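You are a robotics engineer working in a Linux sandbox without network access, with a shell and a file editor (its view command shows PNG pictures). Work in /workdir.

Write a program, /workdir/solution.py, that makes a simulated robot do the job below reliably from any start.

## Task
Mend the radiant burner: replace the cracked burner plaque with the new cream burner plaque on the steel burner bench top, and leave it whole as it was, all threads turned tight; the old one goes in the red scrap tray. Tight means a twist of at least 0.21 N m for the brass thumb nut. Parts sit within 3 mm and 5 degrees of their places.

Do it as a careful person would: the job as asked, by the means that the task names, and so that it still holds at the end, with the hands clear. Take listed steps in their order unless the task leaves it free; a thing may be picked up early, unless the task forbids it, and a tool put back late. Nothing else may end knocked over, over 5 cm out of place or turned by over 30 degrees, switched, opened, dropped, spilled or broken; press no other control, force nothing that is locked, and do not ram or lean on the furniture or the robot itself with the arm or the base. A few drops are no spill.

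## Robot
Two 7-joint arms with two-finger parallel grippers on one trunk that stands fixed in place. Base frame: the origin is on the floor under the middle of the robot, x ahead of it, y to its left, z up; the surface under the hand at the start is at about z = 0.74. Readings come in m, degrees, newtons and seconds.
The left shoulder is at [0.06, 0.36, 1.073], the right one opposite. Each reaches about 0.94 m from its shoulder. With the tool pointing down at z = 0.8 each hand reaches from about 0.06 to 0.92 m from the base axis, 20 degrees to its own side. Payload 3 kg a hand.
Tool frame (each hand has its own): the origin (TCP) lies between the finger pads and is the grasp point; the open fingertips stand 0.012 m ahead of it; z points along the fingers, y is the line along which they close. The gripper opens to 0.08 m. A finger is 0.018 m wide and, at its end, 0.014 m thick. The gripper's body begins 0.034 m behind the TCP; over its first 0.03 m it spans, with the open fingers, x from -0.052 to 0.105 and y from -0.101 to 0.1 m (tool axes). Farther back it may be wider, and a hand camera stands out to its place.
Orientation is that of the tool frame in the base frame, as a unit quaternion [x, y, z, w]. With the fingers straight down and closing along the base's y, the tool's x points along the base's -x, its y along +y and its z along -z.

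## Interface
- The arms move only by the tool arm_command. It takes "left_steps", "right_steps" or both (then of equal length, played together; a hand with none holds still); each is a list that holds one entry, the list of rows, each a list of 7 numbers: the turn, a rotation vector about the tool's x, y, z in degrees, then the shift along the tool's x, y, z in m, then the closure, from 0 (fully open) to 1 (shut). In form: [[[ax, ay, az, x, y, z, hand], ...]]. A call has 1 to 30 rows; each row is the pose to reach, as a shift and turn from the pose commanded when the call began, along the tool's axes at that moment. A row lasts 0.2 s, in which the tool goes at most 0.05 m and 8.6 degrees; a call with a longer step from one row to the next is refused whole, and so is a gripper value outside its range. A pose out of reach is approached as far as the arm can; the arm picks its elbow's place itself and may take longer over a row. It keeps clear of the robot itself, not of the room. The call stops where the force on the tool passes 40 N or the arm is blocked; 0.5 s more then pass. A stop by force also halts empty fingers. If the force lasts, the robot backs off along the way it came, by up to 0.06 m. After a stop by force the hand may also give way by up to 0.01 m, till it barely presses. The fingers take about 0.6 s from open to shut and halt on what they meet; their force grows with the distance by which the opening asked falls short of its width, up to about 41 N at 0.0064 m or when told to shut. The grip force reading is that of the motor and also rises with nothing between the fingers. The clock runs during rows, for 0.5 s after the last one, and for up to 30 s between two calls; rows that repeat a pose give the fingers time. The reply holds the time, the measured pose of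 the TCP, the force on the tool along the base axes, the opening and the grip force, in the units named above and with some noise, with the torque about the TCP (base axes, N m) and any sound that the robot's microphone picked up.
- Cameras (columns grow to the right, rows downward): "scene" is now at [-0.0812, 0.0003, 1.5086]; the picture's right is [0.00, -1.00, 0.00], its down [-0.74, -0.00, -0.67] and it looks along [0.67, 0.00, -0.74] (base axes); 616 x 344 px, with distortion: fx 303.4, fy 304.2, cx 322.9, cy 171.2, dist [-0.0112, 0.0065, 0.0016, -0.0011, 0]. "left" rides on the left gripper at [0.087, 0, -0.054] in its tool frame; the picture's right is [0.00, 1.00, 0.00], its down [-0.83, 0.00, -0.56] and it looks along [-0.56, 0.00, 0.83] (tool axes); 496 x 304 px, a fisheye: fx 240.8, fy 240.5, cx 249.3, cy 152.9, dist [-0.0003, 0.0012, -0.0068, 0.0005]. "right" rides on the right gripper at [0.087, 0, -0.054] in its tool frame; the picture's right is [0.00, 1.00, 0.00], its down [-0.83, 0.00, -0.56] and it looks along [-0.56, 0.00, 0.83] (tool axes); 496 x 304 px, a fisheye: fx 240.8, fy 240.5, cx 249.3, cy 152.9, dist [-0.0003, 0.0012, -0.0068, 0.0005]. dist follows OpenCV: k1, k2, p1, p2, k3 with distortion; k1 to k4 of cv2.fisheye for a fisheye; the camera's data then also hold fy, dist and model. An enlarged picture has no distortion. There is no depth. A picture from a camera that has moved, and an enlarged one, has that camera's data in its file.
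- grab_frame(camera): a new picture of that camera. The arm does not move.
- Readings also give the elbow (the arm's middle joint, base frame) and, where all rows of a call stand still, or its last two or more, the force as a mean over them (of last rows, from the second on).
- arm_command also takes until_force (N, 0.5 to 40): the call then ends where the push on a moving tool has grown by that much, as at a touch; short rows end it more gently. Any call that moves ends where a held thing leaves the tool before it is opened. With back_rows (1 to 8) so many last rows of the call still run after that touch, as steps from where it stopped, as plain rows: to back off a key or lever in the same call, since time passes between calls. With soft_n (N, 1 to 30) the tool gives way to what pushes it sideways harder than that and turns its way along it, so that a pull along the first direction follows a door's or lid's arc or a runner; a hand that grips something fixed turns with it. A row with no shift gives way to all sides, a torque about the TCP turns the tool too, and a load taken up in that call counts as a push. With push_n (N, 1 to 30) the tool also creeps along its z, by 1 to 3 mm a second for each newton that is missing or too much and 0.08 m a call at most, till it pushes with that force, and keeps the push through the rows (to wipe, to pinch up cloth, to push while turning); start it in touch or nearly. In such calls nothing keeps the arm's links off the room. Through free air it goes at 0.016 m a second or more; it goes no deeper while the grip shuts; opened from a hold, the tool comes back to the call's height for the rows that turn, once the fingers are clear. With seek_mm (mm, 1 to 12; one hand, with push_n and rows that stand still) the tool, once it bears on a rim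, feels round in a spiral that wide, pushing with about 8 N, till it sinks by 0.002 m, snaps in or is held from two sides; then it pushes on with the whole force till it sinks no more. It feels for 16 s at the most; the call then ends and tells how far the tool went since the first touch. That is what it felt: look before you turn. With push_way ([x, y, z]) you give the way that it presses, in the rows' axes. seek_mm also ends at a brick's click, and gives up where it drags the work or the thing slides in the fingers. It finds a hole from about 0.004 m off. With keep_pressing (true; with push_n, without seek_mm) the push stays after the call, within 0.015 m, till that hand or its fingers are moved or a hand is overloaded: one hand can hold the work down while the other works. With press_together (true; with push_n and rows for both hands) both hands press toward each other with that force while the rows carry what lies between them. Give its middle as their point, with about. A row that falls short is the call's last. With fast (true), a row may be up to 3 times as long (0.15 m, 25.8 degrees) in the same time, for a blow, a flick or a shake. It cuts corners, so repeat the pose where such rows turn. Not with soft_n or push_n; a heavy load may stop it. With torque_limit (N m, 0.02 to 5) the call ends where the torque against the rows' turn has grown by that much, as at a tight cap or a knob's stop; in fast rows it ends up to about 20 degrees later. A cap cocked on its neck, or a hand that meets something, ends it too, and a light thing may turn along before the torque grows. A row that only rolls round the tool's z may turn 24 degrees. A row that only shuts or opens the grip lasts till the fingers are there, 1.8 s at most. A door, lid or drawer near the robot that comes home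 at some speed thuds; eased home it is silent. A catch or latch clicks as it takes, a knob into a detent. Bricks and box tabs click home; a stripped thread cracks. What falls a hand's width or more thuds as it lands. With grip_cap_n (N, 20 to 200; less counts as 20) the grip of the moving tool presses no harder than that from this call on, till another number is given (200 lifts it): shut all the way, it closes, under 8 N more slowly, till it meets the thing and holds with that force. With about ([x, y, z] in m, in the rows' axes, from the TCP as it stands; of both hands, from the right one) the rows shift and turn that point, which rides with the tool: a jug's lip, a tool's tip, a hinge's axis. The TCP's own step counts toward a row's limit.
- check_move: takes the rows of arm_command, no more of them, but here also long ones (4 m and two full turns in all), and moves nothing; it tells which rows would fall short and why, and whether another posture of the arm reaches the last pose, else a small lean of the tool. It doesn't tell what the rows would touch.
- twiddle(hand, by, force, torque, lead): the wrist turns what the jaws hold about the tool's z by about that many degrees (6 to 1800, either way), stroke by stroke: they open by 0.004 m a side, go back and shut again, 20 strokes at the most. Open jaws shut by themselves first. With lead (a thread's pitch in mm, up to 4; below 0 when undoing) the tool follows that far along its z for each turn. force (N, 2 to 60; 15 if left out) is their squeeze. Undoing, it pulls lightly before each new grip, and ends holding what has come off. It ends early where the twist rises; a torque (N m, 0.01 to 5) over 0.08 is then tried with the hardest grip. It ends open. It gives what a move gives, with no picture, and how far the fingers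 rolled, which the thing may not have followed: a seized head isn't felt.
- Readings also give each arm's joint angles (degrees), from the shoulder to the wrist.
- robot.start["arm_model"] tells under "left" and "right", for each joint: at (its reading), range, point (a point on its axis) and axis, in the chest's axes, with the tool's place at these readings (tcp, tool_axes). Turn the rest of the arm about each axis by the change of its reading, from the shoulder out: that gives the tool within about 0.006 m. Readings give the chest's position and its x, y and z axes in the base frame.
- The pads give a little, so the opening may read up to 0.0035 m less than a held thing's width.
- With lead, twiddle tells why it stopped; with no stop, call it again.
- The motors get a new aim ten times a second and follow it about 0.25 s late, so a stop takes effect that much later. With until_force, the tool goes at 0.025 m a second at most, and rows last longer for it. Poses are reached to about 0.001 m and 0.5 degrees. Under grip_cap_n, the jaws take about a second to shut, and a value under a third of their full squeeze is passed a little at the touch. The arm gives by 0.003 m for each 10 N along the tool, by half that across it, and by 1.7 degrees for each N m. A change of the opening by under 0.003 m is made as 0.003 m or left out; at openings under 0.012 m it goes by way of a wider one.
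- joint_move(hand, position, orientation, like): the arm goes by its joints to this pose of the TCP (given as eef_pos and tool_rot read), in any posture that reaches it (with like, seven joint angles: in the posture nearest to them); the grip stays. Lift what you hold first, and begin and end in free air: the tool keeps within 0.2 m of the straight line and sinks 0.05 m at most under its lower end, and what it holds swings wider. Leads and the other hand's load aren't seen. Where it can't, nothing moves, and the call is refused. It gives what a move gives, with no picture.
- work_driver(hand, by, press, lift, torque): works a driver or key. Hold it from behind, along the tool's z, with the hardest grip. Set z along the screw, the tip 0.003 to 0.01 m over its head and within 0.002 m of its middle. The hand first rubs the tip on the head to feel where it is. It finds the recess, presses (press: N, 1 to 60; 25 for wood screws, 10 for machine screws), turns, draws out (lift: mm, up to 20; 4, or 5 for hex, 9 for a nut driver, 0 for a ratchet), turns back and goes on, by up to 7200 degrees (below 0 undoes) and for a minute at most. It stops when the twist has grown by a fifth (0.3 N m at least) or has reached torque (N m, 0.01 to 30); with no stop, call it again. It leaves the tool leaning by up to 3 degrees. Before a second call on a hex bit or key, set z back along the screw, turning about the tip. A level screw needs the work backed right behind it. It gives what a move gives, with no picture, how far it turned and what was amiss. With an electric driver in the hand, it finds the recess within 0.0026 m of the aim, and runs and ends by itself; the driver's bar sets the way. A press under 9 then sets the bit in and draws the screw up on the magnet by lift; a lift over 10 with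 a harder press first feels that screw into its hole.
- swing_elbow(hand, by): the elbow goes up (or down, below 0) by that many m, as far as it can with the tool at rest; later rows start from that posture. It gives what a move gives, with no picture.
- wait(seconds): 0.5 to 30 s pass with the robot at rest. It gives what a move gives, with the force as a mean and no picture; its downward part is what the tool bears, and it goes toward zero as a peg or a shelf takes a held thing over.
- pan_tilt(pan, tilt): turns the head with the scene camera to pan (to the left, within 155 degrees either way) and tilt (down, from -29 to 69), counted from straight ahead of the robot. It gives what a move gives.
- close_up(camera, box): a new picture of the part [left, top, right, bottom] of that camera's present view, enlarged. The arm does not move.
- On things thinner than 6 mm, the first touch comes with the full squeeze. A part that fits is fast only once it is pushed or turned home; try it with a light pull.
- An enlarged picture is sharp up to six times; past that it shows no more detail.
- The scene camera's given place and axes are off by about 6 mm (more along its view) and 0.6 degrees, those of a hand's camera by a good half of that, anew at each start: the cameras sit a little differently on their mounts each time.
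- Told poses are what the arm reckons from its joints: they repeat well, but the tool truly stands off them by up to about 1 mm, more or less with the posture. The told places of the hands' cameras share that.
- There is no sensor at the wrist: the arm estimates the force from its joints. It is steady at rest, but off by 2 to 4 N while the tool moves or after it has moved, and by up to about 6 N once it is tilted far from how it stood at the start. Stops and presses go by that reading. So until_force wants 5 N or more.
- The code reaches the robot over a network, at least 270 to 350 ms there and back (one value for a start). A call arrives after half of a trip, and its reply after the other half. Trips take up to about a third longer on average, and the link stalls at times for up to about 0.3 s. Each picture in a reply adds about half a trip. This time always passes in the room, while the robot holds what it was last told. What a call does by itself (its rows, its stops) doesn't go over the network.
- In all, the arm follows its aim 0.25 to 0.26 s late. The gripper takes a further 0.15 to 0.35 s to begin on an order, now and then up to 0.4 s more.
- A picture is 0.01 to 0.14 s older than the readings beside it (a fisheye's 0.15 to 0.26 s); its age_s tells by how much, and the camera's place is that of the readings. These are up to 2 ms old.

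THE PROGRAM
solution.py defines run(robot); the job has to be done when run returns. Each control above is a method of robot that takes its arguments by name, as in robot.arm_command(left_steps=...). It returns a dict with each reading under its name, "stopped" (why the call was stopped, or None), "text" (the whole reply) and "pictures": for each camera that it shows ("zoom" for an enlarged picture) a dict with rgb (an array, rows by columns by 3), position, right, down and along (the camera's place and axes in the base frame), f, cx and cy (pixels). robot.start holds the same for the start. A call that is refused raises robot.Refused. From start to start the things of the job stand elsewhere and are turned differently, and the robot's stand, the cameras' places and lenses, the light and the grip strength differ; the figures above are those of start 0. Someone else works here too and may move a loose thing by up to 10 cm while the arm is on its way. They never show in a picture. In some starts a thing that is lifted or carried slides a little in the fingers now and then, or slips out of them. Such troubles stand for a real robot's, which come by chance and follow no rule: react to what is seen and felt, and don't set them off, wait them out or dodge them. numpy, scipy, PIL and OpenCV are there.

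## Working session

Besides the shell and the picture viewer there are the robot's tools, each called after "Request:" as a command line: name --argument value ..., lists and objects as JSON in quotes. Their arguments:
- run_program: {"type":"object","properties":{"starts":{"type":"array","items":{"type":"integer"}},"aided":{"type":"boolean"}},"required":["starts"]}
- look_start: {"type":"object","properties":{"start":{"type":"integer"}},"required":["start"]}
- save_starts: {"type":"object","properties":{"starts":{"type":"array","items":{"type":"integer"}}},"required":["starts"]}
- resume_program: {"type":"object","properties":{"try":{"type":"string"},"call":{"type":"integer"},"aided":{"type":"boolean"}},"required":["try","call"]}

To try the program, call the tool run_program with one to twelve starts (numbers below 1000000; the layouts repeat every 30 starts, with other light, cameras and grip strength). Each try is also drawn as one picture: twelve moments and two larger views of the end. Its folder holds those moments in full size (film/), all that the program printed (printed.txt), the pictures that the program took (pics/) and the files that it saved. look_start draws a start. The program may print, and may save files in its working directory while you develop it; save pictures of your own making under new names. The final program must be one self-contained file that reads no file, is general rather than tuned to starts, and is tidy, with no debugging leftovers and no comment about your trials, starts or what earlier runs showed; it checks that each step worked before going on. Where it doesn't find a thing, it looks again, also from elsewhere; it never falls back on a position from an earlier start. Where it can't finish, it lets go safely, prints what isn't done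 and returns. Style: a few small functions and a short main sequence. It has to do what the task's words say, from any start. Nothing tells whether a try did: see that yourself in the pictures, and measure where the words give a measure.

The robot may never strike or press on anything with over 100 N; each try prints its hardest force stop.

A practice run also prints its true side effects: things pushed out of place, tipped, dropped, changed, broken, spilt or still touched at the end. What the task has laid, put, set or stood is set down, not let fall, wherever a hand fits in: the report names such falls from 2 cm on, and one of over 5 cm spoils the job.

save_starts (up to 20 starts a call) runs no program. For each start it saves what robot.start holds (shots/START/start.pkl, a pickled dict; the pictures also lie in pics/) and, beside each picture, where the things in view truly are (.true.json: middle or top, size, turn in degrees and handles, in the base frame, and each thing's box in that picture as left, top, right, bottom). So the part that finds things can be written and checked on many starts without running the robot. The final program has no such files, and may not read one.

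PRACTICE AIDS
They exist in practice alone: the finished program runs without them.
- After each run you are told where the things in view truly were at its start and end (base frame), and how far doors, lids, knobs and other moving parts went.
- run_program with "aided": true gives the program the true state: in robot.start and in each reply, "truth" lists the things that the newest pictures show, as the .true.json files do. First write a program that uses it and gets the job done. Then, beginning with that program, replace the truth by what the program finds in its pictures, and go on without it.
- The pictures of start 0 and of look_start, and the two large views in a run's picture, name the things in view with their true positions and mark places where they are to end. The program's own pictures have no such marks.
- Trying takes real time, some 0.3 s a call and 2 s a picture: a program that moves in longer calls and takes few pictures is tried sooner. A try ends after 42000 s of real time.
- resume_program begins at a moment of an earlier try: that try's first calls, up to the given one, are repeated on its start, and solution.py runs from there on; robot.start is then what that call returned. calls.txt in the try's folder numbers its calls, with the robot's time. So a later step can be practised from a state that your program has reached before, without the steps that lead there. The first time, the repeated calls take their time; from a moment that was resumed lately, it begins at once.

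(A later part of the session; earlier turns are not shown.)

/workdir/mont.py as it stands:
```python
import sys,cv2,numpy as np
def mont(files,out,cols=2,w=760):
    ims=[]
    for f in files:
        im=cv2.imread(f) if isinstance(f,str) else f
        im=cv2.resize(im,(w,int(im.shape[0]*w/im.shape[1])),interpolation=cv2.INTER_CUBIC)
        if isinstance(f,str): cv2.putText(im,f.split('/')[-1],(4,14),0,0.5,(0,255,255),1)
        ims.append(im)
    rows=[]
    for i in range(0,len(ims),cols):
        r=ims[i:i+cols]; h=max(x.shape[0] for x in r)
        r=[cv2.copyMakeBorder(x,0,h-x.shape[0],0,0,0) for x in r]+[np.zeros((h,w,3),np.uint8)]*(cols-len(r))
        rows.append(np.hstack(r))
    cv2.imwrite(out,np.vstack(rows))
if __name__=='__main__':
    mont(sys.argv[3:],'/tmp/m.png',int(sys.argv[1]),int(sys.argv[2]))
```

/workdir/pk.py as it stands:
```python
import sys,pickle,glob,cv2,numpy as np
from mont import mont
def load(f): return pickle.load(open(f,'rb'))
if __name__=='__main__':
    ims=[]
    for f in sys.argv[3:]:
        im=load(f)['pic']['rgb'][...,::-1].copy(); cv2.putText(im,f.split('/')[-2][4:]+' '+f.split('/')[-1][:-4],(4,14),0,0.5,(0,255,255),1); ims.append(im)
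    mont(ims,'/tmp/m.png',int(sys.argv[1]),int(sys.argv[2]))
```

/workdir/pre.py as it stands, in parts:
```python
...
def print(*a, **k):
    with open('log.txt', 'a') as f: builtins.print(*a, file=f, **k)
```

View /tmp/m.png

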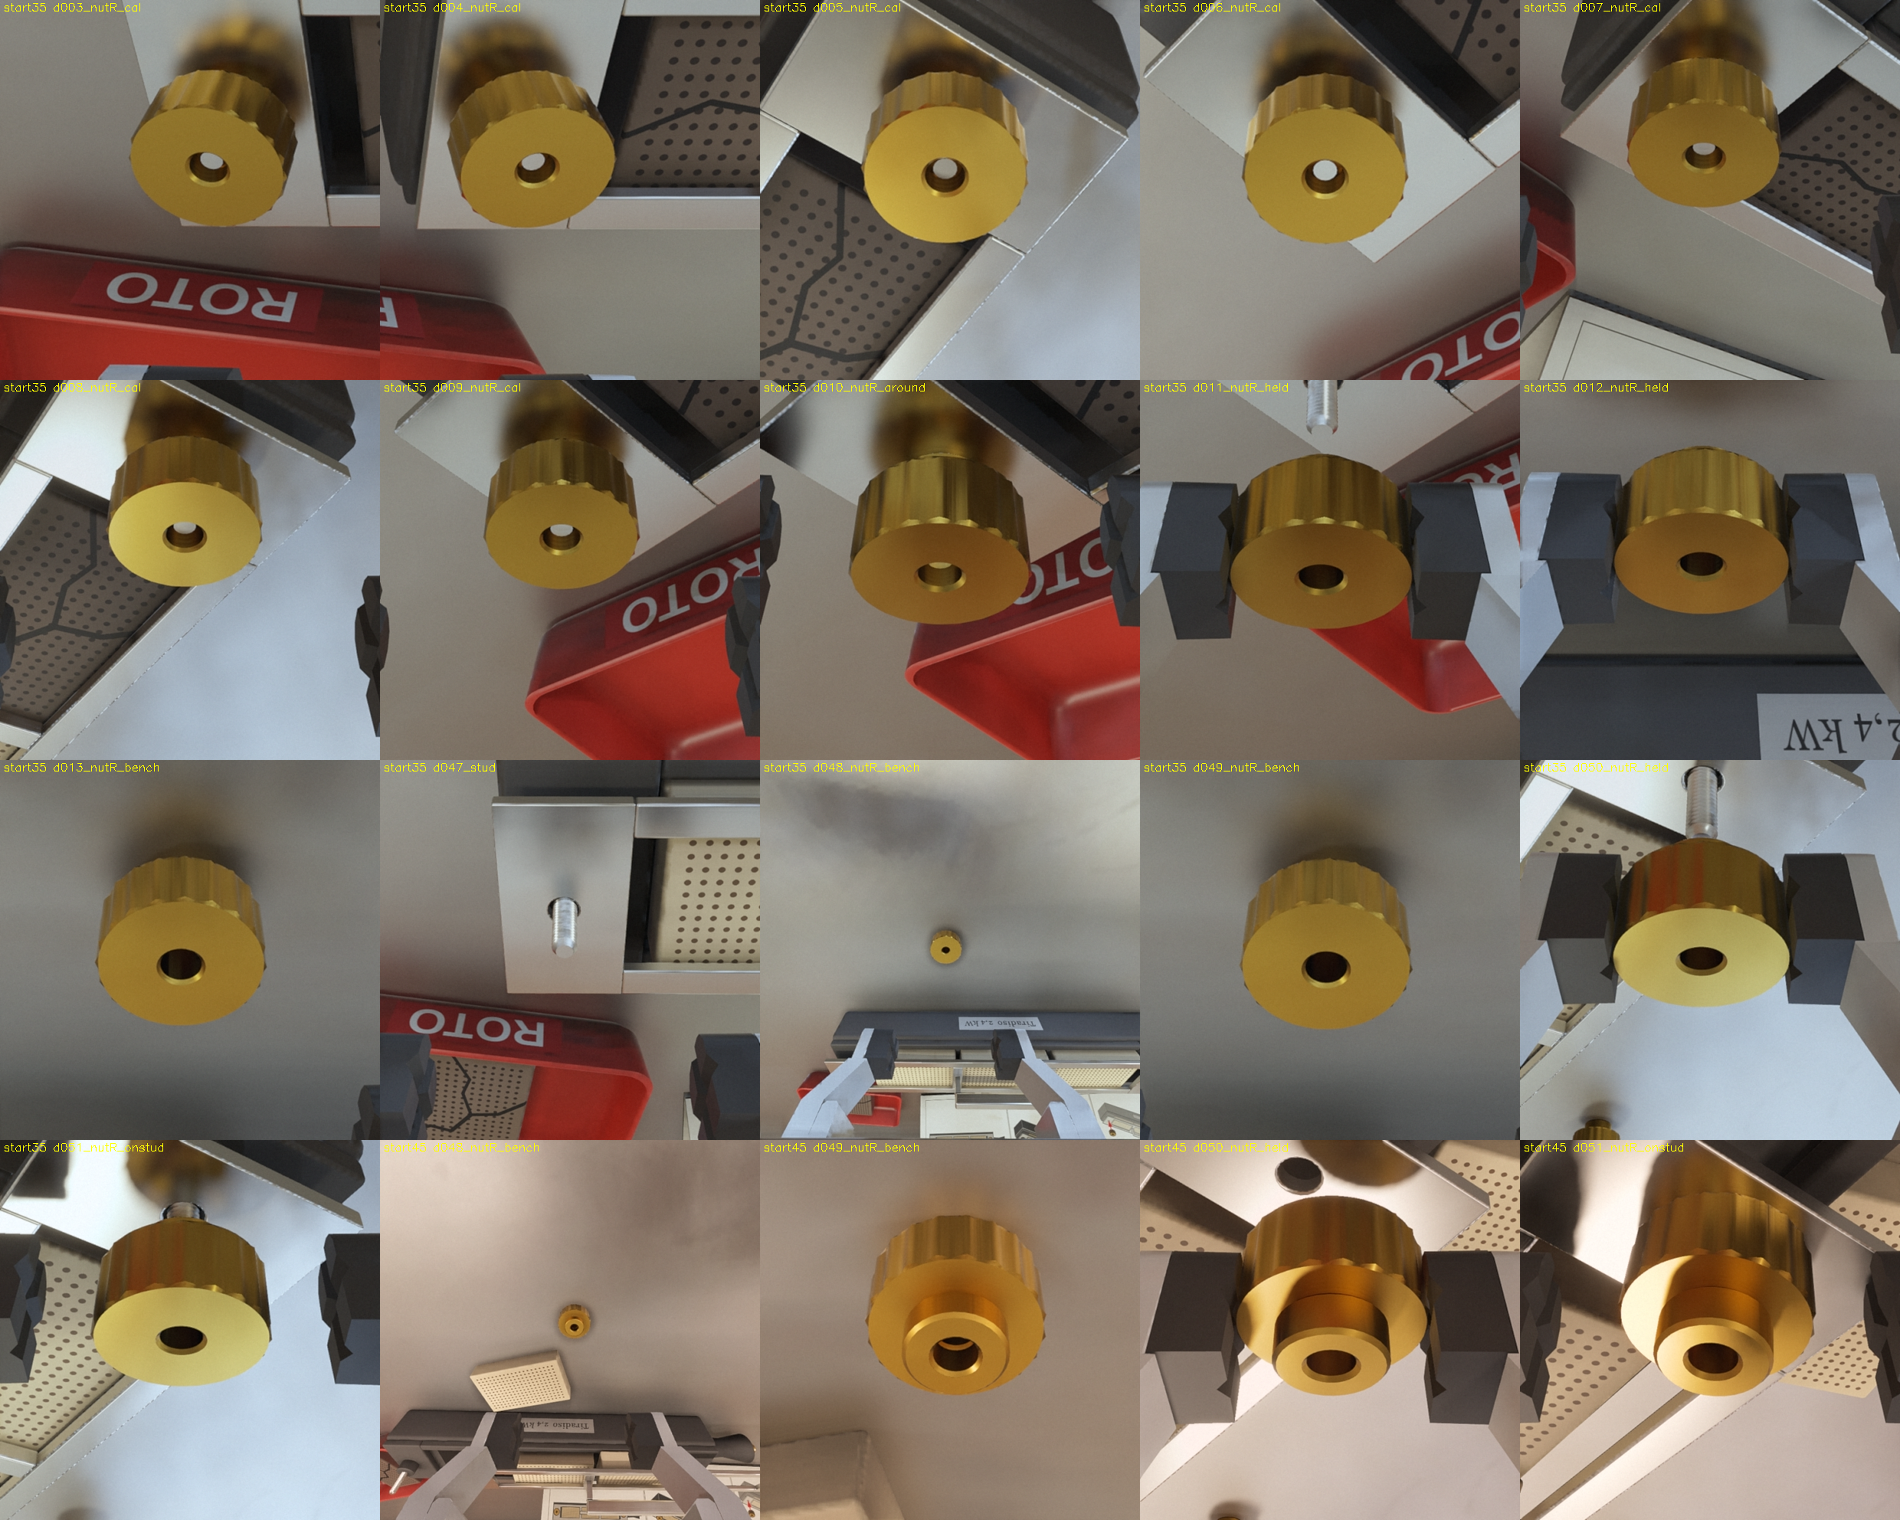

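```bash
cd /workdir; python3 -c "
import pk,glob
for f in sorted(glob.glob('runs/016_start35/*.pkl'))[:60:4]:
    p=pk.load(f)['pic']; print(f[-22:],p['rgb'].shape,p['f'],p['cx'],p['cy'],[k for k in p])
"; python3 pk.py 5 380 runs/016_start35/d02[5-9]* runs/016_start35/d03[013-9]* runs/016_start35/d04[0-2456]* runs/016_start33/d03[67]*
```

```text
start35/d001_scene.pkl (344, 616, 3) 274.1 322.9 171.2 ['position', 'right', 'down', 'along', 'f', 'cx', 'cy', 'fy', 'dist', 'model', 'age_s', 'rgb']
rt35/d005_nutR_cal.pkl (496, 496, 3) 1277.4 246.7 277.9 ['position', 'right', 'down', 'along', 'f', 'cx', 'cy', 'age_s', 'rgb']
rt35/d009_nutR_cal.pkl (496, 496, 3) 860.0 236.4 18.0 ['position', 'right', 'down', 'along', 'f', 'cx', 'cy', 'age_s', 'rgb']
35/d013_nutR_bench.pkl (496, 496, 3) 1057.6 232.3 131.3 ['position', 'right', 'down', 'along', 'f', 'cx', 'cy', 'age_s', 'rgb']
rt35/d017_nutL_cal.pkl (496, 496, 3) 1277.4 255.1 277.9 ['position', 'right', 'down', 'along', 'f', 'cx', 'cy', 'age_s', 'rgb']
5/d021_nutL_around.pkl (496, 496, 3) 817.0 246.9 -102.8 ['position', 'right', 'down', 'along', 'f', 'cx', 'cy', 'age_s', 'rgb']
rt35/d025_frame_on.pkl (304, 496, 3) 240.8 249.3 152.9 ['position', 'right', 'down', 'along', 'f', 'cx', 'cy', 'fy', 'dist', 'model', 'age_s', 'rgb']
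/d029_frame_bench0.pkl (304, 496, 3) 240.8 249.3 152.9 ['position', 'right', 'down', 'along', 'f', 'cx', 'cy', 'fy', 'dist', 'model', 'age_s', 'rgb']
6_start35/d033_old.pkl (496, 496, 3) 615.9 245.6 284.7 ['position', 'right', 'down', 'along', 'f', 'cx', 'cy', 'age_s', 'rgb']
_start35/d037_tray.pkl (304, 496, 3) 240.8 249.3 152.9 ['position', 'right', 'down', 'along', 'f', 'cx', 'cy', 'fy', 'dist', 'model', 'age_s', 'rgb']
rt35/d041_new_held.pkl (496, 496, 3) 342.8 242.4 152.6 ['position', 'right', 'down', 'along', 'f', 'cx', 'cy', 'age_s', 'rgb']
35/d045_frame_held.pkl (496, 496, 3) 390.4 244.9 290.2 ['position', 'right', 'down', 'along', 'f', 'cx', 'cy', 'age_s', 'rgb']
35/d049_nutR_bench.pkl (496, 496, 3) 1068.7 259.1 132.6 ['position', 'right', 'down', 'along', 'f', 'cx', 'cy', 'age_s', 'rgb']
35/d053_nutL_bench.pkl (496, 496, 3) 272.4 253.2 275.2 ['position', 'right', 'down', 'along', 'f', 'cx', 'cy', 'age_s', 'rgb']
```

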